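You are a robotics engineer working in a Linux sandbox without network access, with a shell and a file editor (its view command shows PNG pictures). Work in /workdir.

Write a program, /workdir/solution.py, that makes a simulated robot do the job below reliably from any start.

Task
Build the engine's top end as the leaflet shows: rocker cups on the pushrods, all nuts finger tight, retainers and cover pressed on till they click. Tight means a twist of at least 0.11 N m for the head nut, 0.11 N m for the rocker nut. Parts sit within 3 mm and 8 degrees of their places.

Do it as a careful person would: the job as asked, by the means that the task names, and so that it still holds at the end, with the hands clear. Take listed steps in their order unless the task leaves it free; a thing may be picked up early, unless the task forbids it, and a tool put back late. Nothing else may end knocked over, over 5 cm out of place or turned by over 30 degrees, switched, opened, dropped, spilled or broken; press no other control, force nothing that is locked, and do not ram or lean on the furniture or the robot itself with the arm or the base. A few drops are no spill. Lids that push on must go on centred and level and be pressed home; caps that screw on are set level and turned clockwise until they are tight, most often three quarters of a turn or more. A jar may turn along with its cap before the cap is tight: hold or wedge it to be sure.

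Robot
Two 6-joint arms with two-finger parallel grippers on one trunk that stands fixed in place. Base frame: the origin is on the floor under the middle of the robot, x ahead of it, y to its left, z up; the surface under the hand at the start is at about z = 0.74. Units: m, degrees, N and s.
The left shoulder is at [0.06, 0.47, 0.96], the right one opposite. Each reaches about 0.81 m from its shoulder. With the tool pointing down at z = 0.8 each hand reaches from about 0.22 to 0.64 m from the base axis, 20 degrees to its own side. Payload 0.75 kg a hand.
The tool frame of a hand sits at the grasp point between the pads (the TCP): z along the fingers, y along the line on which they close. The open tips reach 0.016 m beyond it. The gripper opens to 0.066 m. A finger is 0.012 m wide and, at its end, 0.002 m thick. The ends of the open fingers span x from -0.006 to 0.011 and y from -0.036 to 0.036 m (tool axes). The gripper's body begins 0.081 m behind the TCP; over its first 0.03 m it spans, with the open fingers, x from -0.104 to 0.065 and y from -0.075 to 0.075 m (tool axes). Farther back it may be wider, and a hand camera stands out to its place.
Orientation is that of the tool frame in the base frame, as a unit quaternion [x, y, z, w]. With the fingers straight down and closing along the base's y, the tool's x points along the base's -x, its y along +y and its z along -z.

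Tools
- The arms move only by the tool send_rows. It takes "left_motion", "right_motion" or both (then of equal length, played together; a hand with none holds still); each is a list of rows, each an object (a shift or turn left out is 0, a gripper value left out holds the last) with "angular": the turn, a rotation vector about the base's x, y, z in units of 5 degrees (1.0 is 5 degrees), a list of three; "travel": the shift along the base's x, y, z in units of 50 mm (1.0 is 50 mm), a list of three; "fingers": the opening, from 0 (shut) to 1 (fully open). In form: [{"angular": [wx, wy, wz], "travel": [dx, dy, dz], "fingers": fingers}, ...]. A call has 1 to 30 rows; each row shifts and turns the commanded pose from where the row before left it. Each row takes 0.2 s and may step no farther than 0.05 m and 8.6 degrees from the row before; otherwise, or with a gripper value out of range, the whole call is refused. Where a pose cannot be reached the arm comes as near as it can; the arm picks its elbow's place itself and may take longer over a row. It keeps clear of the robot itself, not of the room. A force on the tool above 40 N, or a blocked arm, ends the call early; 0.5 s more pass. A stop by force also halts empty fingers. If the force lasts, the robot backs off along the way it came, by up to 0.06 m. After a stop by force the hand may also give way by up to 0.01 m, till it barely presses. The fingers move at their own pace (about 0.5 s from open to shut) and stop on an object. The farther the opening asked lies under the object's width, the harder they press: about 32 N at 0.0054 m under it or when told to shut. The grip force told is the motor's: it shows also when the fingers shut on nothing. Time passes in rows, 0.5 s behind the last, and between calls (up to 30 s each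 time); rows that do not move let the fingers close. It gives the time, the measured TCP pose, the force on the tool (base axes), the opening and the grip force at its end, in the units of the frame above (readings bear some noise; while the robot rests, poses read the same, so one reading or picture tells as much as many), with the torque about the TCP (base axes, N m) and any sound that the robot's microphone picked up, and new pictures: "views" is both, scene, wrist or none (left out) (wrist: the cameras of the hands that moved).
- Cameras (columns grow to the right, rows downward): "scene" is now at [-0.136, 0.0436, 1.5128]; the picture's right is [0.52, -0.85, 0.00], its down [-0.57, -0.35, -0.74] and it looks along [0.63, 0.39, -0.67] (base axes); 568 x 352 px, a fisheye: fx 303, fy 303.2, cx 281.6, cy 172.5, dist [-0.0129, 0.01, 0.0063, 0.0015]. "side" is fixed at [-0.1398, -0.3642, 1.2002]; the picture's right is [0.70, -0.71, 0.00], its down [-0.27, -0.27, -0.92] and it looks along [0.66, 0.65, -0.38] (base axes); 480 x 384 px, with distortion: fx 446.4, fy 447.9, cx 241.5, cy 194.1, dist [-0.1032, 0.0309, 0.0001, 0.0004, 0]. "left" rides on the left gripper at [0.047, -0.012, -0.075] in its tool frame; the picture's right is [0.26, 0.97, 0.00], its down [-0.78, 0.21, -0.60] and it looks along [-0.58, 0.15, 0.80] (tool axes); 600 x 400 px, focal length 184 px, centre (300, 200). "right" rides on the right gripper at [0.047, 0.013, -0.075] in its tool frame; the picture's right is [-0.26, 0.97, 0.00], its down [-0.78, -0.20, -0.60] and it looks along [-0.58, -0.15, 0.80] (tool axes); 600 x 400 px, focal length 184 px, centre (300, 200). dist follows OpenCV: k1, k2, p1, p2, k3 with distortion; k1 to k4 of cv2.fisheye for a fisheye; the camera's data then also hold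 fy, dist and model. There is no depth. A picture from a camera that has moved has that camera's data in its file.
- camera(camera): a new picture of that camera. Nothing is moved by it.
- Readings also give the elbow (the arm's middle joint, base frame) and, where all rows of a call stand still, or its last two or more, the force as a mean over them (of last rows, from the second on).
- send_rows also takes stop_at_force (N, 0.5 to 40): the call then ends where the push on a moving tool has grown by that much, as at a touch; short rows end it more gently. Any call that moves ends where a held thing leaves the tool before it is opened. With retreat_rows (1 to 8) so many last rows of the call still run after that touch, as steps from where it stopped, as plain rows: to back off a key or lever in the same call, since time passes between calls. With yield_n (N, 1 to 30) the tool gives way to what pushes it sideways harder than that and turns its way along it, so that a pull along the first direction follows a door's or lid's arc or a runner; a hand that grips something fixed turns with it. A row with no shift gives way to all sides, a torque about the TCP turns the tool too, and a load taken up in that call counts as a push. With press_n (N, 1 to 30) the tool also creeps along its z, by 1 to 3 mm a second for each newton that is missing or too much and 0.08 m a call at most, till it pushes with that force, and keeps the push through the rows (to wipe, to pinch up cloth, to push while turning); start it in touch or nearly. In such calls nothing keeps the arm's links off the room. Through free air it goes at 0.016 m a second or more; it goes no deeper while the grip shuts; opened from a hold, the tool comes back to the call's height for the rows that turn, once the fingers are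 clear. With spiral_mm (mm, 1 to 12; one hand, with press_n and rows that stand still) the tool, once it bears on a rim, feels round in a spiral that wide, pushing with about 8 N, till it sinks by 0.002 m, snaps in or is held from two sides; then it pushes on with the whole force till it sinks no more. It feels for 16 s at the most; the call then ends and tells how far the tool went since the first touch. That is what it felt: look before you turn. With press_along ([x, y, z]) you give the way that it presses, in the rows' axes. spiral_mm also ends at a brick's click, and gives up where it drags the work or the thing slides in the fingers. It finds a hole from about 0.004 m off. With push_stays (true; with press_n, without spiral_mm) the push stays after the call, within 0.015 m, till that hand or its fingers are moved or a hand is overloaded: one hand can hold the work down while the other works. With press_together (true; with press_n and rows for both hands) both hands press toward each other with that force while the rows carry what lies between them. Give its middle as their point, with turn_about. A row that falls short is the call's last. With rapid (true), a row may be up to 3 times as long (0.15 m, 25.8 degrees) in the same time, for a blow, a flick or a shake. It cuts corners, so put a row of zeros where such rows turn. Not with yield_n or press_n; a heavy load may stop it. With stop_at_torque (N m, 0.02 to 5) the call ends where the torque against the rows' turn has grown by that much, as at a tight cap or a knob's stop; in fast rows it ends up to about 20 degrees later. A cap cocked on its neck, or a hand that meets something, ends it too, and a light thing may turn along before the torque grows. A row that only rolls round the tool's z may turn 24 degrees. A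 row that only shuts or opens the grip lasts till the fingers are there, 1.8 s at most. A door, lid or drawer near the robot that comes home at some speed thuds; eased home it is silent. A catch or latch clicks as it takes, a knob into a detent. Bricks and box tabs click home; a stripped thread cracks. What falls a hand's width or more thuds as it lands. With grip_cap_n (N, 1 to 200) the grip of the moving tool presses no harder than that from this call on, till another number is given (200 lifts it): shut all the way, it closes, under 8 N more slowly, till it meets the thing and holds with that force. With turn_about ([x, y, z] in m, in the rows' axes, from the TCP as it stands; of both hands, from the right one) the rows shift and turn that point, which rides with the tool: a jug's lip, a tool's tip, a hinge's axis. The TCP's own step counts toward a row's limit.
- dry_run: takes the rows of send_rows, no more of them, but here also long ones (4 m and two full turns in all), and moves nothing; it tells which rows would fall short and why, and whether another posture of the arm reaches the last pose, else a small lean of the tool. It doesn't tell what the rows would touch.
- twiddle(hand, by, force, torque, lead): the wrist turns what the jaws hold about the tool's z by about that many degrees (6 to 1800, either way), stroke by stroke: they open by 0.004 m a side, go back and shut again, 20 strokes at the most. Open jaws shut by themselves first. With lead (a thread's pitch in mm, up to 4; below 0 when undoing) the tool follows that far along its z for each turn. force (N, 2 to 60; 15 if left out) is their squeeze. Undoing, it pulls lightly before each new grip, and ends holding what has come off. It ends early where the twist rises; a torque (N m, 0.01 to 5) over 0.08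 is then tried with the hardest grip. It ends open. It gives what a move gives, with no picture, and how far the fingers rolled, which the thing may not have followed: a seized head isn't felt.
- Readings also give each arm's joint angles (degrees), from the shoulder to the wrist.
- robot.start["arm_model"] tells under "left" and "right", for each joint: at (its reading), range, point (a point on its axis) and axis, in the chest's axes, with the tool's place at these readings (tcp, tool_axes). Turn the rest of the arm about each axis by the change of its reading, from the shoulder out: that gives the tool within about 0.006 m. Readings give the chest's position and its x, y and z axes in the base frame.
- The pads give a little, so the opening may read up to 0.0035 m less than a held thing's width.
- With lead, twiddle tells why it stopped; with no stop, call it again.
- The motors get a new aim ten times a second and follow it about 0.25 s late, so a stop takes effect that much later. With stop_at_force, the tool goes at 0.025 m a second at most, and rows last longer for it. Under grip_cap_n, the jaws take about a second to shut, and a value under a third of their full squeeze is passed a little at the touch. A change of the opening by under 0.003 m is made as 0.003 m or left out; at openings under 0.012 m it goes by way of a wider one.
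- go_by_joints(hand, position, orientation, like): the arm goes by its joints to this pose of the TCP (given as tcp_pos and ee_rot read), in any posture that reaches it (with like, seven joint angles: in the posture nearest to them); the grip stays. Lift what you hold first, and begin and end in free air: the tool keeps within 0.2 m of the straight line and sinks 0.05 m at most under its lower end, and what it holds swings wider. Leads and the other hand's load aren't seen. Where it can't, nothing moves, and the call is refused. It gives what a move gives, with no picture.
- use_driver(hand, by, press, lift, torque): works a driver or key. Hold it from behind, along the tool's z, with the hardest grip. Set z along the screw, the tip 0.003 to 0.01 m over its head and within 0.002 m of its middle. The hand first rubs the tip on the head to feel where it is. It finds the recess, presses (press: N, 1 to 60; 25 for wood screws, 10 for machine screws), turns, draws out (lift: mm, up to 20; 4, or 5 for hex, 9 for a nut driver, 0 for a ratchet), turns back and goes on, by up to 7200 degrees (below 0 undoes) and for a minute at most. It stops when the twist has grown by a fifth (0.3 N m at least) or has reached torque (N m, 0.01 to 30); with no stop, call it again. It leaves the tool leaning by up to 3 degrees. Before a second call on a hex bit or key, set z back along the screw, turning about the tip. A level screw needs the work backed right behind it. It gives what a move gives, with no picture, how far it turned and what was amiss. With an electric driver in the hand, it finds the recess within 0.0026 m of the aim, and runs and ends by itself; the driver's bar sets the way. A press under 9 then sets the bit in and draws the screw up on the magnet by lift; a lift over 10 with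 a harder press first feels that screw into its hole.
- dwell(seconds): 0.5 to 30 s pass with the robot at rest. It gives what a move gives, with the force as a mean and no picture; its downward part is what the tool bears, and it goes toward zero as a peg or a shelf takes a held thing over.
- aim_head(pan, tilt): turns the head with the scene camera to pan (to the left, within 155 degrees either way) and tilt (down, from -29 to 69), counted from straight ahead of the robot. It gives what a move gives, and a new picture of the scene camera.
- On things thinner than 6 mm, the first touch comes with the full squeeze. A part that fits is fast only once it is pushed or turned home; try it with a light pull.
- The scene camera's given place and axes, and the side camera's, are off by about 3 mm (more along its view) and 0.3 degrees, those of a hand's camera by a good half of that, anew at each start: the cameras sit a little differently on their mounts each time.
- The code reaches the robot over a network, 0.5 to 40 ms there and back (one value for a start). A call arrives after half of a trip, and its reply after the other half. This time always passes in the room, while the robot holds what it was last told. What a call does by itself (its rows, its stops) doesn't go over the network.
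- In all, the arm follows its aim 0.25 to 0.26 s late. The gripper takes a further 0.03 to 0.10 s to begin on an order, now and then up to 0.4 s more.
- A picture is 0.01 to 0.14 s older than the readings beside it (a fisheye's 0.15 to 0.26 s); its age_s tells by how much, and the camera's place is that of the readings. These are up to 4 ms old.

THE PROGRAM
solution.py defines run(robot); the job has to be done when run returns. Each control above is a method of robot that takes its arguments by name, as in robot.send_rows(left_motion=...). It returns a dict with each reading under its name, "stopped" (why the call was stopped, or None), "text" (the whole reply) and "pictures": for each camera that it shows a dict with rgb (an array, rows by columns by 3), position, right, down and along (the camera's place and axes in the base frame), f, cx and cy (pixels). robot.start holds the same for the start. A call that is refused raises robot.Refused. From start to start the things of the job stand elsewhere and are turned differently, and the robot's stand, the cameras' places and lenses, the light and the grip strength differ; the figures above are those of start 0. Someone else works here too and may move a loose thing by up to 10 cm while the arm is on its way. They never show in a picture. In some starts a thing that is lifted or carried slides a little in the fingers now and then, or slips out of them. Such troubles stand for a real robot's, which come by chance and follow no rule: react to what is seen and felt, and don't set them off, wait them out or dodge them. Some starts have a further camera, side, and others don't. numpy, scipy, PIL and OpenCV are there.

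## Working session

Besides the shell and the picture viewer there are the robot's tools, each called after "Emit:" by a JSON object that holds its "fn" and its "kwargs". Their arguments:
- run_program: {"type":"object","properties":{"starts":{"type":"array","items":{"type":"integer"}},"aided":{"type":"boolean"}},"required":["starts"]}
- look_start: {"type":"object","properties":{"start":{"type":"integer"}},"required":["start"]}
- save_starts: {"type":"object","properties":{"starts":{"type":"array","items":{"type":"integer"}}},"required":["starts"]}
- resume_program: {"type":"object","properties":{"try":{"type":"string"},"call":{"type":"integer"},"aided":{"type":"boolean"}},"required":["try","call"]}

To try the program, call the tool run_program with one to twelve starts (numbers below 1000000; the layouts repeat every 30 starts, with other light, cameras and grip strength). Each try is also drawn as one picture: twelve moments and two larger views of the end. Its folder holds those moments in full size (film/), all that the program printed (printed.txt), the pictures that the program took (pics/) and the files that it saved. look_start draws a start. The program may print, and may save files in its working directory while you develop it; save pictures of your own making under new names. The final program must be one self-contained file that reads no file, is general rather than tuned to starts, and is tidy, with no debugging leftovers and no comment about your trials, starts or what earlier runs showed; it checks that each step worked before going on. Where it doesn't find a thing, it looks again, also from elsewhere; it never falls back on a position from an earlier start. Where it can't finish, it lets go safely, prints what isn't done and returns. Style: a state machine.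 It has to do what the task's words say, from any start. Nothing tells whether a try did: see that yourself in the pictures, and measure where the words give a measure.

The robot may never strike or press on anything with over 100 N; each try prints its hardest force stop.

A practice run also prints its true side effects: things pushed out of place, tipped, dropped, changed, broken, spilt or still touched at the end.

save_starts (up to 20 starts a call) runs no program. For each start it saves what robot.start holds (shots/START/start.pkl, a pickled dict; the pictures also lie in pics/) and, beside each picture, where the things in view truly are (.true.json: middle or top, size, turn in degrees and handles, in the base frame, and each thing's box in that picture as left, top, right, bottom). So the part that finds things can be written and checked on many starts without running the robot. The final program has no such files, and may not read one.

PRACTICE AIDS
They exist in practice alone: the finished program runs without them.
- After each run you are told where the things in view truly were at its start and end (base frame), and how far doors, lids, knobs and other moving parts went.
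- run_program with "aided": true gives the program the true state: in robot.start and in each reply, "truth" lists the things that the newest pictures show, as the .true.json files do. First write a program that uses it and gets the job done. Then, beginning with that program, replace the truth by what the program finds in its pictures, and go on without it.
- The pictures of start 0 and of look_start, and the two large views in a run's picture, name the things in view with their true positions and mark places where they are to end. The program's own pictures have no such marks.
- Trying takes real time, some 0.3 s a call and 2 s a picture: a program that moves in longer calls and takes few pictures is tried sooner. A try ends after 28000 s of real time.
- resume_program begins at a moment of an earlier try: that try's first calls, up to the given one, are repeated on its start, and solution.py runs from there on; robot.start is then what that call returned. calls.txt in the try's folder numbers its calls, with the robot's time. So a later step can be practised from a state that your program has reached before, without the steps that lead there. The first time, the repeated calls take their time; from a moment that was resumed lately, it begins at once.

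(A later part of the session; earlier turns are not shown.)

Emit:
{"fn": "run_program", "kwargs": {"starts": [23,15]}}

```text
start 23: the program ran to its end; ended at 239 s after 128 calls; force stops 0; side effects: none; picture: runs/007_start23/film.png
truly, at the start (base frame, m): locating dowel middle [0.512, 0.184, 0.76], turned -83.0 degrees; locating dowel middle [0.518, 0.135, 0.76], turned -83.0 degrees; copper head gasket middle [0.374, 0.55, 0.755], turned -67.0 degrees; cylinder head middle [0.6, 0.523, 0.784], turned -91.0 degrees; valve spring middle [0.452, 0.177, 0.761], turned -83.0 degrees; engine pushrod middle [0.526, 0.065, 0.805], turned -83.0 degrees; rocker arm middle [0.437, 0.065, 0.757], turned -83.0 degrees; valve spring middle [0.458, 0.128, 0.761], turned -83.0 degrees; engine pushrod middle [0.532, 0.011, 0.805], turned -83.0 degrees; rocker arm middle [0.442, 0.02, 0.757], turned -83.0 degrees; head nut middle [0.333, 0.163, 0.761], turned -83.0 degrees; head nut middle [0.34, 0.106, 0.761], turned -83.0 degrees; head nut middle [0.347, 0.048, 0.761], turned -83.0 degrees; head nut middle [0.354, -0.009, 0.761], turned -83.0 degrees; spring retainer middle [0.393, 0.17, 0.754], turned -83.0 degrees; rocker nut middle [0.475, -0.018, 0.757], turned -83.0 degrees
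truly, at the end (base frame, m): locating dowel middle [0.512, 0.184, 0.76], turned -83.0 degrees; locating dowel middle [0.518, 0.135, 0.76], turned -83.0 degrees; copper head gasket middle [0.374, 0.55, 0.755], turned -67.0 degrees; cylinder head middle [0.6, 0.523, 0.784], turned -91.0 degrees; valve spring middle [0.452, 0.177, 0.761], turned -83.0 degrees; engine pushrod middle [0.526, 0.065, 0.805], turned -83.0 degrees; rocker arm middle [0.437, 0.065, 0.757], turned -83.0 degrees; valve spring middle [0.458, 0.128, 0.761], turned -83.0 degrees; engine pushrod middle [0.532, 0.011, 0.805], turned -83.0 degrees; rocker arm middle [0.442, 0.02, 0.757], turned -83.0 degrees; head nut middle [0.333, 0.163, 0.761], turned -83.0 degrees; head nut middle [0.34, 0.106, 0.761], turned -83.0 degrees; head nut middle [0.347, 0.048, 0.761], turned -83.0 degrees; head nut middle [0.354, -0.009, 0.761], turned -83.0 degrees; spring retainer middle [0.393, 0.17, 0.754], turned -83.0 degrees; rocker nut middle [0.475, -0.018, 0.757], turned -83.0 degrees
02 -0.07 -0.06] t213 {'block': 0.75, 'tray': 0.67, 'gasket': 0.83}  err [1.1 0.5 0.7] [-0.2 -0.3  0. ] lead [ 0.26 -2.53  0.42 -0.08 -0.29  0.36]
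114 travel innov [ 0.3  0.6 -0.3] [ 0.1  -0.03  0.04] t220 {'tray': 0.7}  err [-0.1  2.9 -0. ] [0.3 0.  0.1] lead [ 0.24 -0.45 -0.74 -0.19 -0.27 -0.29]
115  down t222 {'tray': 0.7}  err [-0.5  0.7  1. ] [ 0.2 -0.1 -0.2] lead [ 0.18 -0.47  0.18 -0.02 -0.5  -0.07]
116  fix t223 {'tray': 0.7}  err [-0.4  1.1  0.6] [ 0.4 -0.1 -0.2] lead [ 0.06 -0.37 -0.64 -0.03 -0.24 -0.02]
     tip [-0.42  1.17  0.56]
117  fix t224 {'tray': 0.7}  err [-0.6  0.9 -0.5] [ 0.4 -0.1 -0.2] lead [ 0.2  -0.5  -0.6  -0.09 -0.2  -0.03]
     tip [-0.53  0.96 -0.52]
118  fix t225 {'tray': 0.7}  err [-0.3  0.7 -0.4] [ 0.4 -0.1 -0.2] lead [ 0.07 -0.54 -0.6  -0.13 -0.24 -0.01]
     tip [-0.32  0.84 -0.44]
120 travel innov [ 0.3  0.1 -0. ] [ 0.03 -0.08 -0.05] t228 {'tray': 0.64}  err [ 0.1  0.3 -0.3] [ 0.3 -0.  -0.2] lead [ 0.19 -2.81  0.41  0.08 -0.7  -0.17]
122 travel innov [ 0.6  0.2 -0.1] [ 0.06 -0.09 -0.07] t230 {'block': 0.48, 'tray': 0.68}  err [0.6 1.3 1.4] [-0.  -0.  -0.1] lead [ 0.14 -2.07  0.23 -0.39 -0.73  0.43]
124 travel innov [ 0.2  0.6 -0.1] [0.03 0.06 0.11] t234 {'block': 0.8, 'tray': 0.7}  err [-0.5  0.2  0.1] [ 0.  -0.   0.3] lead [ 0.15 -0.49 -0.58 -0.07  0.05  0.12]
125  down t235 {'block': 0.8, 'tray': 0.7}  err [ 0.4 -0.9  0.2] [-0.2 -0.2  0.2] lead [ 0.11 -0.49  0.15 -0.15 -0.2   0.12]
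126  fix t236 {'block': 0.8, 'tray': 0.7}  err [-0.2 -0.  -0.3] [-0.  -0.1  0.3] lead [ 0.03 -2.98  0.33 -0.14 -0.36  0.13]
     tip [-0.21 -0.03 -0.31]
127  fix t238 {'block': 0.8, 'tray': 0.7}  err [-0.  -0.1 -0.2] [-0.1 -0.1  0.2] lead [ 0.12 -1.69 -0.16 -0.1  -0.14  0.12]
     tip [ 0.01 -0.07 -0.2 ]
128  fix t239 {'block': 0.8, 'tray': 0.7}  err [-0.3  0.3 -0.1] [-0.  -0.1  0.3] lead [ 0.12 -2.9   0.21 -0.15 -0.31  0.12]
     tip [-0.3   0.27 -0.1 ]
[[ 1.71 -0.52  0.6  -5.85 -1.01  0.13]
 [ 0.    0.11  0.06 -0.21 -0.   -0.  ]
 [-0.06 -0.01  0.02 -0.    0.05  0.03]] [ 0.0492 -0.0429  0.1033 -0.0048  0.0001  0.0319] [[ 0.12  0.    0.07  0.  ]
 [-0.17 -0.82  0.34  0.45]
 [ 0.4  -0.53  0.23  0.12]
 [-0.15 -0.19  0.04  0.03]
 [-0.2  -0.33  0.22  0.2 ]
 [ 0.12  0.    0.15  0.  ]]
block [505.5 345.2 822.4] -89.78677498268809
tray [344.8  82.2 752.1] -83.08364719600479
gasket [373.5 553.5 754.6] -66.95416882690247
cover [604.3 713.4 738.3] 73.77736496680158
leaflet [719.3 283.5 740. ] -89.71557496501387
head [603.5 528.  738. ] -90.4926357564886

start 15: the program ran to its end; ended at 241 s after 129 calls; force stops 0; side effects: none; picture: runs/007_start15/film.png
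truly, at the start (base frame, m): locating dowel middle [0.531, 0.151, 0.76], turned -86.0 degrees; locating dowel middle [0.534, 0.101, 0.76], turned -86.0 degrees; copper head gasket middle [0.313, 0.544, 0.755], turned -74.0 degrees; cylinder head middle [0.538, 0.57, 0.784], turned -88.0 degrees; valve spring middle [0.471, 0.147, 0.761], turned -86.0 degrees; engine pushrod middle [0.539, 0.031, 0.805], turned -86.0 degrees; rocker arm middle [0.45, 0.035, 0.757], turned -86.0 degrees; valve spring middle [0.474, 0.097, 0.761], turned -86.0 degrees; engine pushrod middle [0.542, -0.024, 0.805], turned -86.0 degrees; rocker arm middle [0.453, -0.01, 0.757], turned -86.0 degrees; head nut middle [0.351, 0.139, 0.761], turned -86.0 degrees; head nut middle [0.355, 0.081, 0.761], turned -86.0 degrees; head nut middle [0.359, 0.023, 0.761], turned -86.0 degrees; head nut middle [0.362, -0.035, 0.761], turned -86.0 degrees; spring retainer middle [0.411, 0.143, 0.754], turned -86.0 degrees; rocker nut middle [0.484, -0.05, 0.757], turned -86.0 degrees
truly, at the end (base frame, m): locating dowel middle [0.531, 0.151, 0.76], turned -86.0 degrees; locating dowel middle [0.534, 0.101, 0.76], turned -86.0 degrees; copper head gasket middle [0.313, 0.544, 0.755], turned -74.0 degrees; cylinder head middle [0.538, 0.57, 0.784], turned -88.0 degrees; valve spring middle [0.471, 0.147, 0.761], turned -86.0 degrees; engine pushrod middle [0.539, 0.031, 0.805], turned -86.0 degrees; rocker arm middle [0.45, 0.035, 0.757], turned -86.0 degrees; valve spring middle [0.474, 0.097, 0.761], turned -86.0 degrees; engine pushrod middle [0.542, -0.024, 0.805], turned -86.0 degrees; rocker arm middle [0.453, -0.01, 0.757], turned -86.0 degrees; head nut middle [0.351, 0.139, 0.761],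 turned -86.0 degrees; head nut middle [0.355, 0.081, 0.761], turned -86.0 degrees; head nut middle [0.359, 0.023, 0.761], turned -86.0 degrees; head nut middle [0.362, -0.035, 0.761], turned -86.0 degrees; spring retainer middle [0.411, 0.143, 0.754], turned -86.0 degrees; rocker nut middle [0.484, -0.05, 0.757], turned -86.0 degrees
[ 0.05 -0.16 -0.71  0.1  -0.16  0.26]
113 travel innov [-0.1  0.  -0. ] [ 0.09 -0.01 -0.07] t216 {'block': 0.79, 'tray': 0.59, 'head': 0.17}  err [-0.4 -0.8  0.6] [ 0.1 -0.1  0. ] lead [-0.3  -2.27 -0.33  0.06 -0.12 -0.75]
115 travel innov [-0.1  0.8 -0.4] [0.09 0.2  0.32] t222 {'tray': 0.72}  err [-1.3  1.3 -0.5] [ 0.3  0.7 -0. ] lead [ 0.07 -0.29 -0.69 -0.12 -0.48 -0.17]
116  down t224 {'tray': 0.72}  err [-0.2 -0.2  3.6] [-0.3  0.2 -0.1] lead [-0.27 -1.27 -0.25  0.02 -0.43 -0.21]
117  fix t225 {'tray': 0.72}  err [ 0.9 -0.9  2.2] [-0.8  0.  -0.1] lead [-0.19  0.28 -1.47 -0.13  0.54 -0.12]
     tip [ 0.87 -1.1   2.24]
118  fix t226 {'tray': 0.72}  err [-0.4  1.1 -2. ] [-0.3  0.3 -0.1] lead [-0.09 -1.32 -0.89  0.11  0.08 -0.16]
     tip [-0.51  0.99 -1.96]
119  fix t228 {'tray': 0.72}  err [-0.   0.6 -1.6] [-0.3  0.2 -0.2] lead [-0.12 -3.04 -0.94  0.12 -0.26 -0.11]
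     tip [-0.06  0.46 -1.56]
121 travel innov [ 0.5 -0.5  1.1] [-0.11 -0.18 -0.08] t230 {'tray': 0.65}  err [ 0.7 -2.5  1.5] [-0.1 -0.4 -0.1] lead [-0.07 -2.82 -0.02  0.24 -0.5  -0.85]
123 travel innov [ 0.2 -0.5  0.7] [-0.08 -0.13 -0.08] t232 {'tray': 0.66}  err [ 0.4 -1.5  1.4] [-0.1 -0.4 -0.3] lead [-0.35 -2.22 -0.14  0.24 -0.25 -0.48]
125 travel innov [ 0.   0.8 -0.3] [0.05 0.17 0.2 ] t236 {'tray': 0.69}  err [-0.3  1.1 -4.3] [-0.2  0.2  0.5] lead [ 0.01  0.24 -2.04 -0.07  0.99 -0.11]
126  down t238 {'tray': 0.69}  err [-0.2  0.4 -1.6] [0.1 0.4 0.5] lead [-0.01  0.09 -1.64  0.15  0.26 -0.4 ]
127  fix t239 {'tray': 0.69}  err [ 0.6 -1.4  3.2] [-0.5  0.1  0.5] lead [-0.16 -2.81 -1.13 -0.12  0.06 -0.28]
     tip [ 0.57 -1.5   3.25]
128  fix t240 {'tray': 0.69}  err [-1.4  1.  -4.6] [0.  0.8 0.6] lead [-0.31  0.09 -1.25 -0.01  0.53 -0.32]
     tip [-1.58  0.99 -4.64]
129  fix t241 {'tray': 0.69}  err [ 0.1 -0.5  0.6] [-0.5  0.2  0.6] lead [-0.34 -2.75 -1.59  0.07  0.32 -0.28]
     tip [ 0.04 -0.6   0.59]
[[-0.75  0.08 -0.15  4.   -1.61  1.31]
 [ 0.   -0.17  0.03  0.01  0.13  0.  ]
 [-0.06 -0.01  0.04  0.05  0.1   0.1 ]] [ 0.0717 -0.1136  0.5009 -0.0004  0.0006 -0.0408] [[-0.16  0.    0.15  0.  ]
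 [ 0.07 -0.72  0.34  0.57]
 [-0.21 -0.85  0.13  0.21]
 [ 0.08 -0.26  0.07  0.06]
 [ 0.09 -0.04  0.28  0.18]
 [-0.3  -0.    0.31 -0.  ]]
block [460.2 333.4 822.2] -90.18523477739528
tray [361.   47.  750.2] -86.40948844473935
gasket [319.4 537.5 754.9] -74.59491859102597
cover [297.6 699.6 738.7] 82.70455056261115
leaflet [665.7 271.9 740. ] -92.36175246816133
head [450.  337.2 740. ] -89.83129491623087
```

```bash
cd /workdir; cut -c1-210 runs/007_start23/printed.txt | head -80; cut -c1-210 runs/007_start15/printed.txt | head -50
```

```text
7 first t24 {'block': 0.79, 'tray': 0.67, 'gasket': 0.95, 'cover': 0.74, 'head': 0.66}  lead [ 0.   -0.16 -0.79  0.14 -0.13 -0.03]
9 travel innov [2.9 1.9 0.2] [ 1.97 -6.01 -1.71] t31 {'block': 0.71, 'cover': 0.62, 'head': 0.71}  err [ 4.2  2.1 -0.6] [ 1.7 -6.1 -1.8] lead [-0.1  -0.4  -0.66 -0.13  0.03  0.29]
12 travel innov [-0.5  0.3 -0. ] [ 0.44 -0.1  -0.05] t41 {'block': 0.89, 'tray': 0.61}  err [-3.1 -1.3 -2.8] [0.2 0.6 0.5] lead [-0.05 -2.24 -0.24  0.08  0.21 -0.7 ]
14 travel innov [-0.3  0.6 -0.1] [ 0.1  -0.11 -0.11] t44 {'block': 0.8, 'tray': 0.61, 'head': 0.76}  err [-0.3  0.4 -1.3] [-0.1  0.  -0.2] lead [-0.09 -2.22 -0.16 -0.08 -0.02  0.48]
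15  down t46 {'block': 0.8, 'tray': 0.61, 'head': 0.76}  err [-0.1  0.2  0.9] [-0.2 -0.2 -0.1] lead [ 0.04 -0.05 -0.29 -0.06  0.12 -0.08]
16  fix t47 {'block': 0.8, 'tray': 0.61, 'head': 0.76}  err [0.2 0.  0. ] [-0.1 -0.  -0.2] lead [-0.09 -0.25 -0.63  0.01 -0.01 -0.06]
     tip [ 0.17 -0.02  0.01]
17  fix t48 {'block': 0.8, 'tray': 0.61, 'head': 0.76}  err [0.1 0.1 0. ] [-0.1  0.  -0.2] lead [-0.06 -1.18 -0.12 -0.01  0.07 -0.08]
     tip [0.05 0.09 0.02]
18  fix t50 {'block': 0.8, 'tray': 0.61, 'head': 0.76}  err [0.1 0.1 0.1] [-0.1  0.  -0.1] lead [-0.06 -1.16 -0.44 -0.03  0.13 -0.11]
     tip [0.05 0.09 0.11]
20 travel innov [-0.1  0.2  0.1] [0.05 0.1  0.02] t54 {'block': 0.77, 'gasket': 0.91, 'cover': 0.76, 'head': 0.66}  err [ 0.4  0.7 -0.5] [0.1 0.2 0.1] lead [ 0.06 -0.35 -0.59  0.02  0.22  0.17]
22 travel innov [ 0.  -0.1 -0.6] [-0.03  0.01 -0.11] t57 {'block': 0.73, 'gasket': 0.92, 'head': 0.65}  err [-1.  -0.4 -1.2] [-0.5  0.2  0.1] lead [ 0.15 -0.19 -0.96 -0.49  0.33  0.19]
24 travel innov [-0.  -0.1  0.2] [ 0.05 -0.03  0.05] t63 {'block': 0.77, 'tray': 0.53, 'head': 0.9}  err [-0.  -0.6  0.3] [ 0.2  0.  -0. ] lead [-0.23 -0.4  -0.62  0.18  0.15 -0.53]
25  down t65 {'block': 0.77, 'tray': 0.53, 'head': 0.9}  err [1.  0.5 1.2] [ 0.2 -0.2 -0.1] lead [-0.09 -0.35  0.12 -0.03 -0.14  0.03]
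26  fix t66 {'block': 0.77, 'tray': 0.53, 'head': 0.9}  err [-0.3  0.6 -1.4] [ 0.2  0.1 -0.1] lead [ 0.14 -0.34 -0.3  -0.06  0.3  -0.14]
     tip [-0.35  0.7  -1.44]
27  fix t67 {'block': 0.77, 'tray': 0.53, 'head': 0.9}  err [ 0.6 -0.2  0.7] [ 0.2 -0.1 -0.1] lead [ 0.06 -2.48 -0.43 -0.03 -0.11 -0.25]
     tip [ 0.6  -0.13  0.66]
28  fix t68 {'block': 0.77, 'tray': 0.53, 'head': 0.9}  err [ 0.4 -0.4  0.3] [ 0.2 -0.1 -0.1] lead [-0.07 -1.34 -0.08 -0.08  0.15 -0.15]
     tip [ 0.39 -0.33  0.34]
30 travel innov [-0.4 -0.2 -0.4] [0.04 0.12 0.04] t70 {'block': 0.73, 'tray': 0.6}  err [ 1.1  0.6 -0.3] [ 0.   0.1 -0. ] lead [ 0.21 -2.58  0.32  0.07 -0.25 -0.31]
32 travel innov [0.2 0.1 0.2] [ 0.01 -0.07  0.03] t76 {'block': 0.77, 'gasket': 0.97, 'head': 0.68}  err [-0.5  0.3  0.6] [ 0.1  0.  -0.1] lead [-0.2  -2.37  0.   -0.06  0.04  0.24]
34 travel innov [-0.1  0.3 -1.6] [0.17 0.02 0.29] t81 {'block': 0.76, 'tray': 0.68}  err [-0.2  0.4 -2.2] [0.1 0.1 0.7] lead [ 0.16 -0.48 -0.59 -0.22 -0.14 -0.12]
35  down t83 {'block': 0.76, 'tray': 0.68}  err [-1.1  0.8 -3.1] [0.2 0.2 0.6] lead [-0.04 -0.6  -0.31 -0.03 -0.02 -0.18]
36  fix t84 {'block': 0.76, 'tray': 0.68}  err [ 0.  -0.   0.1] [-0.   0.1  0.6] lead [-0.16 -2.97 -0.3  -0.06 -0.29 -0.16]
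     tip [-0.01 -0.02  0.11]
37  fix t85 {'block': 0.76, 'tray': 0.68}  err [ 0.5 -0.3  0.4] [-0.1 -0.1  0.6] lead [-0.02 -1.65 -0.25  0.05  0.12 -0.17]
     tip [ 0.52 -0.25  0.45]
38  fix t86 {'block': 0.76, 'tray': 0.68}  err [0.  0.3 0. ] [0.1 0.1 0.6] lead [-0.01 -1.68  0.04 -0.05 -0.12 -0.17]
     tip [0.   0.29 0.03]
40 travel innov [-0.6  1.5 -0.7] [ 0.09  0.07 -0.1 ] t90 {'block': 0.72, 'tray': 0.7}  err [-0.2  0.1  0.3] [-0.1  0.1  0.2] lead [ 0.15 -2.24  0.3  -0.38 -0.3   0.11]
42 travel innov [ 0.1  0.6 -0.4] [ 0.14 -0.01  0.01] t92 {'block': 0.77, 'tray': 0.64}  err [-0.3  1.8 -0.6] [ 0.3 -0.1  0.1] lead [-0.14 -0.27 -0.69  0.5  -0.14 -0.82]
44 travel innov [ 0.1  0.3 -0. ] [ 0.01 -0.03 -0.04] t94 {'tray': 0.69}  err [-1.   0.5 -1. ] [ 0.1  0.  -0. ] lead [ 0.07 -0.44 -0.72 -0.02  0.11 -0.13]
45  down t96 {'tray': 0.69}  err [-0.3  0.7 -0.3] [-0.   0.5  0.6] lead [-0.21 -0.46 -0.15  0.18 -0.61 -0.2 ]
46  fix t97 {'tray': 0.69}  err [ 0.3 -0.1  0.3] [-0.1  0.4  0.7] lead [-0.03 -0.45 -0.49  0.08 -0.26 -0.37]
     tip [ 0.28 -0.05  0.29]
47  fix t98 {'tray': 0.69}  err [ 1.  -0.1  0.6] [-0.1  0.3  0.8] lead [-0.   -1.56  0.18  0.29 -0.19 -0.59]
     tip [1.02 0.02 0.56]
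48  fix t99 {'tray': 0.69}  err [ 0.1 -0.9  0.6] [-0.   0.3  0.7] lead [ 0.07 -1.54  0.17  0.16 -0.13 -0.47]
     tip [ 0.1  -0.78  0.57]
50 travel innov [ 0.3 -0.5  0.1] [-0.01 -0.1   0.02] t104 {'block': 0.79, 'tray': 0.6, 'gasket': 0.83, 'cover': 0.77, 'head': 0.58}  err [ 1.5 -3.   0.9] [-0.3 -0.3 -0.2] lead [-0.25 -2.58 -0.25  0.15  0.18  0.
52 travel innov [-0.   0.1  0.1] [ 0.04  0.04 -0.03] t107 {'block': 0.82, 'gasket': 0.9, 'cover': 0.77, 'head': 0.67}  err [-0.8  0.4 -2.7] [ 0.3  0.4 -0.1] lead [-0.29 -0.61 -0.65  0.09  0.19 -0.68]
54 travel innov [-0.1 -0.2  0.2] [-0.01  0.04 -0.05] t114 {'block': 0.83, 'tray': 0.58, 'head': 0.77}  err [ 0.5 -1.   0.6] [-0.4 -0.4  0. ] lead [ 0.1  -2.32 -0.17  0.08  0.29 -0.67]
55  down t115 {'block': 0.83, 'tray': 0.58, 'head': 0.77}  err [1.1 0.4 1.7] [-0.2 -0.2  0.1] lead [-0.2  -0.38  0.18  0.17 -0.08 -0.27]
56  fix t117 {'block': 0.83, 'tray': 0.58, 'head': 0.77}  err [-0.2  0.   0.1] [-0.1  0.1 -0. ] lead [ 0.08 -0.42  0.06  0.08  0.   -0.33]
     tip [-0.2  -0.01  0.1 ]
57  fix t118 {'block': 0.83, 'tray': 0.58, 'head': 0.77}  err [ 0.4 -0.2 -0.4] [-0.2 -0.   0. ] lead [-0.05 -0.43 -0.58  0.01  0.3  -0.35]
     tip [ 0.41 -0.27 -0.39]
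58  fix t119 {'block': 0.83, 'tray': 0.58, 'head': 0.77}  err [ 0.  -0.   0.8] [-0.3 -0.1 -0. ] lead [-0.03 -2.32  0.01 -0.01  0.12 -0.25]
     tip [ 0.06 -0.1   0.77]
60 travel innov [0.3 0.3 0. ] [-0.   -0.04 -0.03] t121 {'block': 0.78, 'tray': 0.61, 'head': 0.75}  err [ 0.4  0.4 -0.5] [ 0.  -0.1 -0.2] lead [ 0.08 -0.41 -0.04  0.    0.1   0.16]
62 travel innov [ 0.1 -0.2  0.3] [-0.08 -0.    0.01] t125 {'block': 0.78, 'tray': 0.38, 'gasket': 0.93, 'head': 0.62}  err [ 0.1 -0.1 -1.2] [-0.1  0.3  0.1] lead [-0.2  -0.66 -0.4   0.15  0.1   0.02]
64 travel innov [ 0.2 -0.2  0. ] [ 0.03 -0.03 -0.03] t129 {'block': 0.82, 'tray': 0.64, 'head': 0.74}  err [-0.1  0.  -0.5] [ 0.2  0.  -0.1] lead [ 0.05 -2.49  0.04  0.36 -0.11 -0.71]
65  down t131 {'block': 0.82, 'tray': 0.64, 'head': 0.74}  err [ 0.1 -0.3  2.5] [ 0.2 -0.2 -0.1] lead [ 0.06 -0.35  0.27  0.14 -0.37 -0.2 ]
66  fix t132 {'block': 0.82, 'tray': 0.64, 'head': 0.74}  err [ 0.4 -0.3  1.7] [ 0.2 -0.1 -0.1] lead [-0.06 -0.28 -0.17  0.12  0.06 -0.34]
     tip [ 0.4  -0.27  1.68]
67  fix t133 {'block': 0.82, 'tray': 0.64, 'head': 0.74}  err [-0.5 -0.3 -1.1] [ 0.2 -0.1 -0.1] lead [-0.11 -0.32 -0.37  0.15  0.53 -0.3 ]
     tip [-0.47 -0.2  -1.09]
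68  fix t134 {'block': 0.82, 'tray': 0.64, 'head': 0.74}  err [ 0.4  0.8 -1. ] [ 0.2 -0.3 -0.1] lead [-0.11 -2.53 -0.59  0.11  0.13 -0.12]
     tip [ 0.49  0.85 -0.97]
70 travel innov [-0.2 -0.  -0.1] [-0.01  0.03  0.  ] t136 {'block': 0.79, 'tray': 0.62, 'head': 0.74}  err [ 0.1  0.1 -0.1] [-0.2 -0.1 -0.1] lead [-0.11 -0.39 -0.68 -0.11  0.42  0.23]
72 travel innov [ 0.  -0.3  0.2] [-0.02 -0.04 -0.09] t141 {'block': 0.83, 'gasket': 0.91, 'cover': 0.75, 'head': 0.64}  err [ 0.9 -0.3 -0.1] [ 0.1  0.  -0.3] lead [-0.16 -2.72  0.3   0.    0.06  0.34]
74 travel innov [ 0.1  0.9 -0.2] [-0.01  0.15 -0.06] t146 {'tray': 0.65}  err [1.2 0.7 0.6] [-0.2  0.1 -0.1] lead [ 0.18 -0.47  0.25  0.15 -0.11 -0.36]
75  down t148 {'tray': 0.65}  err [0.9 0.1 0.9] [-0.2  0.1 -0.2] lead [ 0.28 -0.49  0.36 -0.1  -0.33  0.16]
76  fix t149 {'tray': 0.65}  err [-0.   0.9 -0.9] [-0.2  0.2 -0.3] lead [ 0.22 -0.43 -0.11 -0.02  0.32  0.06]
     tip [-0.09  0.82 -0.9 ]
77  fix t150 {'tray': 0.65}  err [ 1.3 -0.9  1.4] [-0.4 -0.  -0.4] lead [ 0.16 -2.67 -0.18  0.1  -0.14 -0.11]
     tip [ 1.25 -1.    1.38]
78  fix t152 {'tray': 0.65}  err [ 0.4 -0.1 -0.2] [-0.3  0.  -0.4] lead [-0.02 -1.58  0.08  0.1   0.21 -0.12]
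     tip [ 0.33 -0.19 -0.18]
80 travel innov [-0.1  0.3 -0.5] [-0.    0.03 -0.08] t156 {'block': 0.79, 'tray': 0.69}  err [ 0.6 -1.1  0.1] [-0.2  0.  -0.1] lead [ 0.23 -2.58  0.44 -0.31 -0.26  0.53]
82 travel innov [ 0.1  0.6 -0.1] [0.06 0.07 0.04] t159 {'block': 0.79, 'tray': 0.67}  err [-0.4  1.  -0.7] [0.1 0.2 0.1] lead [-0.1  -0.59 -0.57  0.11  0.18 -0.44]
84 travel innov [ 0.2  0.2 -0.6] [-0.   -0.02  0.01] t163 {'tray': 0.66}  err [-0.1  0.5 -0.3] [ 0.1  0.  -0.2] lead [-0.08 -2.66  0.21  0.16 -0.07 -0.16]
85  down t164 {'tray': 0.66}  err [ 0.2 -1.3  0.9] [-0.2 -0.2 -0.3] lead [ 0.15 -0.46  0.33 -0.12 -0.13  0.06]
86  fix t165 {'tray': 0.66}  err [-0.7  1.1 -1.6] [ 0.1 -0.  -0. ] lead [-0.12 -1.57 -0.09  0.11  0.17 -0.16]
     tip [-0.65  1.08 -1.65]
87  fix t167 {'tray': 0.66}  err [0.2 0.  0.4] [-0.2 -0.2  0. ] lead [ 0.06 -2.59 -0.49 -0.08  0.03  0.05]
     tip [ 0.24 -0.03  0.45]
88  fix t168 {'tray': 0.66}  err [ 0.5 -0.5  0.1] [-0.4 -0.3  0. ] lead [ 0.04 -0.46 -0.15 -0.04  0.15  0.01]
7 first t24 {'block': 0.7, 'tray': 0.65, 'gasket': 0.94, 'cover': 0.84}  lead [ 0.2  -0.04 -0.68  0.01 -0.37  0.14]
9 travel innov [ 2.1 -3.3 -1.5] [-3.12  2.62  0.59] t30 {'block': 0.69, 'cover': 0.68}  err [ 1.8 -3.  -2.6] [-3.1  2.7  0.5] lead [-0.15 -0.17 -0.81 -0.15 -0.12  0.25]
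12 travel innov [-0.9 -1.6  0.8] [-0.72 -0.23  0.17] t40 {'block': 0.88, 'tray': 0.61}  err [-1.9 -2.1 -1.9] [-0.5 -0.1  0.1] lead [ 0.07 -2.24 -0.31  0.19  0.08 -0.38]
14 travel innov [ 0.2 -0.1  0.1] [ 0.01 -0.07 -0.05] t43 {'block': 0.78, 'tray': 0.65}  err [-0.4  0.4 -0.2] [ 0.1  0.3 -0.1] lead [-0.1  -2.16 -0.01  0.02 -0.47  0.35]
15  down t45 {'block': 0.78, 'tray': 0.65}  err [-0.8 -0.4  0.6] [-0.  -0.   0.1] lead [ 0.06  0.11 -0.25 -0.   -0.17 -0.28]
16  fix t46 {'block': 0.78, 'tray': 0.65}  err [-0.6  0.1 -0.4] [0.  0.1 0.1] lead [-0.17  0.04 -0.91 -0.03  0.12  0.1 ]
     tip [-0.64  0.08 -0.42]
17  fix t47 {'block': 0.78, 'tray': 0.65}  err [-0.3  0.2 -0.5] [0.  0.1 0.1] lead [-0.   -0.02 -0.85  0.    0.11 -0.02]
     tip [-0.34  0.19 -0.54]
18  fix t48 {'block': 0.78, 'tray': 0.65}  err [-0.3  0.1 -0.4] [0.  0.  0.1] lead [-0.04 -2.12 -0.82 -0.01  0.09 -0.03]
     tip [-0.3   0.08 -0.43]
20 travel innov [ 0.1 -0.5  0. ] [0.02 0.18 0.05] t53 {'block': 0.8, 'gasket': 0.9, 'head': 0.14}  err [-1.1 -0.4 -1.1] [0.1 0.5 0. ] lead [ 0.06 -0.09 -0.83 -0.12  0.27  0.26]
22 travel innov [-0.1 -0.  -0.4] [-0.16 -0.    0.07] t55 {'block': 0.78, 'gasket': 0.92, 'cover': 0.8}  err [-1.   0.5 -0.6] [-0.6  0.   0.4] lead [ 0.26  0.13 -1.16 -0.51  0.49  0.15]
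24 travel innov [ 0.3  0.1 -0.6] [ 0.01 -0.03 -0.05] t62 {'block': 0.78, 'tray': 0.57}  err [0.1 0.7 0.1] [ 0.4  0.1 -0.2] lead [-0.19 -0.05 -0.81  0.29  0.1  -0.31]
25  down t63 {'block': 0.78, 'tray': 0.57}  err [0.4 0.3 0.3] [ 0.3  0.1 -0.3] lead [ 0.21 -0.17  0.13 -0.06 -0.51 -0.04]
26  fix t64 {'block': 0.78, 'tray': 0.57}  err [-0.9  0.8 -1.4] [ 0.4  0.3 -0.2] lead [ 0.22 -1.2  -0.33 -0.01  0.08 -0.12]
     tip [-0.99  0.9  -1.41]
27  fix t66 {'block': 0.78, 'tray': 0.57}  err [ 1.3 -0.3  1.4] [ 0.3 -0.1 -0.2] lead [ 0.15 -2.41 -0.5  -0.04 -0.24 -0.09]
     tip [ 1.32 -0.2   1.44]
28  fix t67 {'block': 0.78, 'tray': 0.57}  err [-0.6  0.4 -0.5] [ 0.4  0.3 -0.2] lead [ 0.03 -0.05 -0.23 -0.06 -0.05 -0.06]
     tip [-0.64  0.5  -0.47]
30 travel innov [-0.1 -0.3  0.6] [-0.08  0.04  0.05] t69 {'block': 0.74, 'tray': 0.59}  err [1.  0.6 0.1] [ 0.1 -0.3 -0. ] lead [ 0.16 -2.31 -0.2   0.45 -0.03 -0.26]
32 travel innov [0.3 0.3 0.1] [-0.01 -0.04  0.02] t75 {'block': 0.81, 'tray': 0.35, 'gasket': 0.96, 'cover': 0.81}  err [-0.9  2.1  0.3] [ 0.2  0.2 -0. ] lead [-0.04 -2.12 -0.27 -0.04  0.02  0.31]
34 travel innov [-1.  -1.8  1.3] [-0.52 -0.08  0.03] t79 {'block': 0.67, 'tray': 0.67}  err [-1.2 -1.2  1.6] [-0.6 -0.1  0.5] lead [ 0.18  0.03 -0.23 -0.05 -0.41 -0.33]
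35  down t81 {'block': 0.67, 'tray': 0.67}  err [ 0.  -0.2 -0.9] [-0.1 -0.1 -0.6] lead [-0.03  0.01 -0.48  0.14  0.33 -0.52]
36  fix t82 {'block': 0.67, 'tray': 0.67}  err [-0.1  0.1 -1.3] [-0.  -0.1 -0.4] lead [ 0.04 -2.41 -0.18  0.15 -0.03 -0.25]
     tip [-0.08  0.08 -1.31]
37  fix t83 {'block': 0.67, 'tray': 0.67}  err [-1.   0.3 -0.9] [-0.1  0.1 -0.4] lead [ 0.05 -2.23 -0.34 -0.23  0.08  0.08]
     tip [-1.    0.2  -0.91]
38  fix t84 {'block': 0.67, 'tray': 0.67}  err [-0.8  0.1 -0.5] [-0.2  0.1 -0.4] lead [-0.15 -2.22 -0.89  0.16  0.06 -0.17]
     tip [-0.79  0.01 -0.5 ]
40 travel innov [-0.3 -0.7  0.7] [-0.04 -0.03 -0.04] t86 {'tray': 0.68}  err [-1.8  0.5 -1.2] [0.2 0.4 0.2] lead [-0.12 -0.09 -0.9   0.17 -0.31 -0.47]
42 travel innov [-0.  -0.4  0.8] [-0.08  0.01  0.1 ] t88 {'tray': 0.67}  err [-1.2  0.5 -0.7] [-0.1  0.2  0.1] lead [ 0.13 -0.02 -1.26 -0.2   0.38  0.03]
44 travel innov [0.2 0.1 0.4] [-0.01 -0.03  0.27] t91 {'block': 0.83, 'tray': 0.72}  err [-0.8  1.  -0.9] [-0.2  0.1  0.2] lead [ 0.16  0.41 -2.18  0.02  1.05  0.02]
45  down t93 {'block': 0.83, 'tray': 0.72}  err [ 0.5 -1.6  0.1] [-0.4  0.1  0. ] lead [-0.11 -0.1  -1.06 -0.09  0.03 -0.2 ]
46  fix t94 {'block': 0.83, 'tray': 0.72}  err [-0.7 -0.8 -0.3] [-0.2  0.4 -0.1] lead [-0.15 -2.96 -0.07 -0.2  -0.    0.04]
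     tip [-0.81 -0.83 -0.3 ]
47  fix t95 {'block': 0.83, 'tray': 0.72}  err [-1.8  1.6 -3.4] [ 0.2  0.7 -0.1] lead [-0.18 -2.73 -0.94  0.01  0.43 -0.22]
     tip [-1.98  1.63 -3.5 ]
48  fix t96 {'block': 0.83, 'tray': 0.72}  err [-0.9 -0.   0.6] [-0.2  0.6 -0.1] lead [-0.13 -2.69 -1.32 -0.19  0.07 -0.09]
     tip [-1.04 -0.09  0.59]
50 travel innov [ 0.  -0.2  0.2] [-0.02  0.02 -0.01] t101 {'block': 0.79, 'gasket': 0.86, 'cover': 0.73}  err [ 1.5 -1.4  1.6] [-0.3 -0.4 -0.3] lead [-0.13 -1.92 -0.3   0.1   0.12  0.15]
53 travel innov [-0.  -0.4 -0. ] [ 0.03 -0.02 -0.06] t109 {'block': 0.73, 'tray': 0.61}  err [0.4 0.7 1.3] [ 0.1 -0.3 -0.2] lead [ 0.01 -1.7  -0.37  0.19 -0.05 -0.16]
55 travel innov [-0.5  0.1 -0.5] [0.14 0.07 0.05] t112 {'block': 0.75, 'tray': 0.52, 'head': 0.12}  err [-0.8  0.2 -0.5] [ 0.3  0.3 -0. ] lead [-0.15  0.04 -1.08  0.01  0.29  0.08]
56  down t114 {'block': 0.75, 'tray': 0.52, 'head': 0.12}  err [0.2 0.1 0.7] [ 0.2 -0.   0.1] lead [ 0.04  0.12 -0.3   0.06 -0.14 -0.19]
57  fix t115 {'block': 0.75, 'tray': 0.52, 'head': 0.12}  err [0.1 0.1 0.3] [0.2 0.  0.1] lead [ 0.18  0.14 -0.76  0.05  0.18 -0.09]
     tip [0.07 0.19 0.33]
58  fix t116 {'block': 0.75, 'tray': 0.52, 'head': 0.12}  err [0.1 0.  0.1] [0.2 0.  0.1] lead [ 0.17  0.12 -0.76  0.05  0.2  -0.09]
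     tip [0.07 0.09 0.14]
59  fix t117 {'block': 0.75, 'tray': 0.52, 'head': 0.12}  err [-0.3  0.1  0.1] [0.2 0.1 0.1] lead [ 0.06 -1.01 -0.76 -0.03  0.09 -0.06]
```

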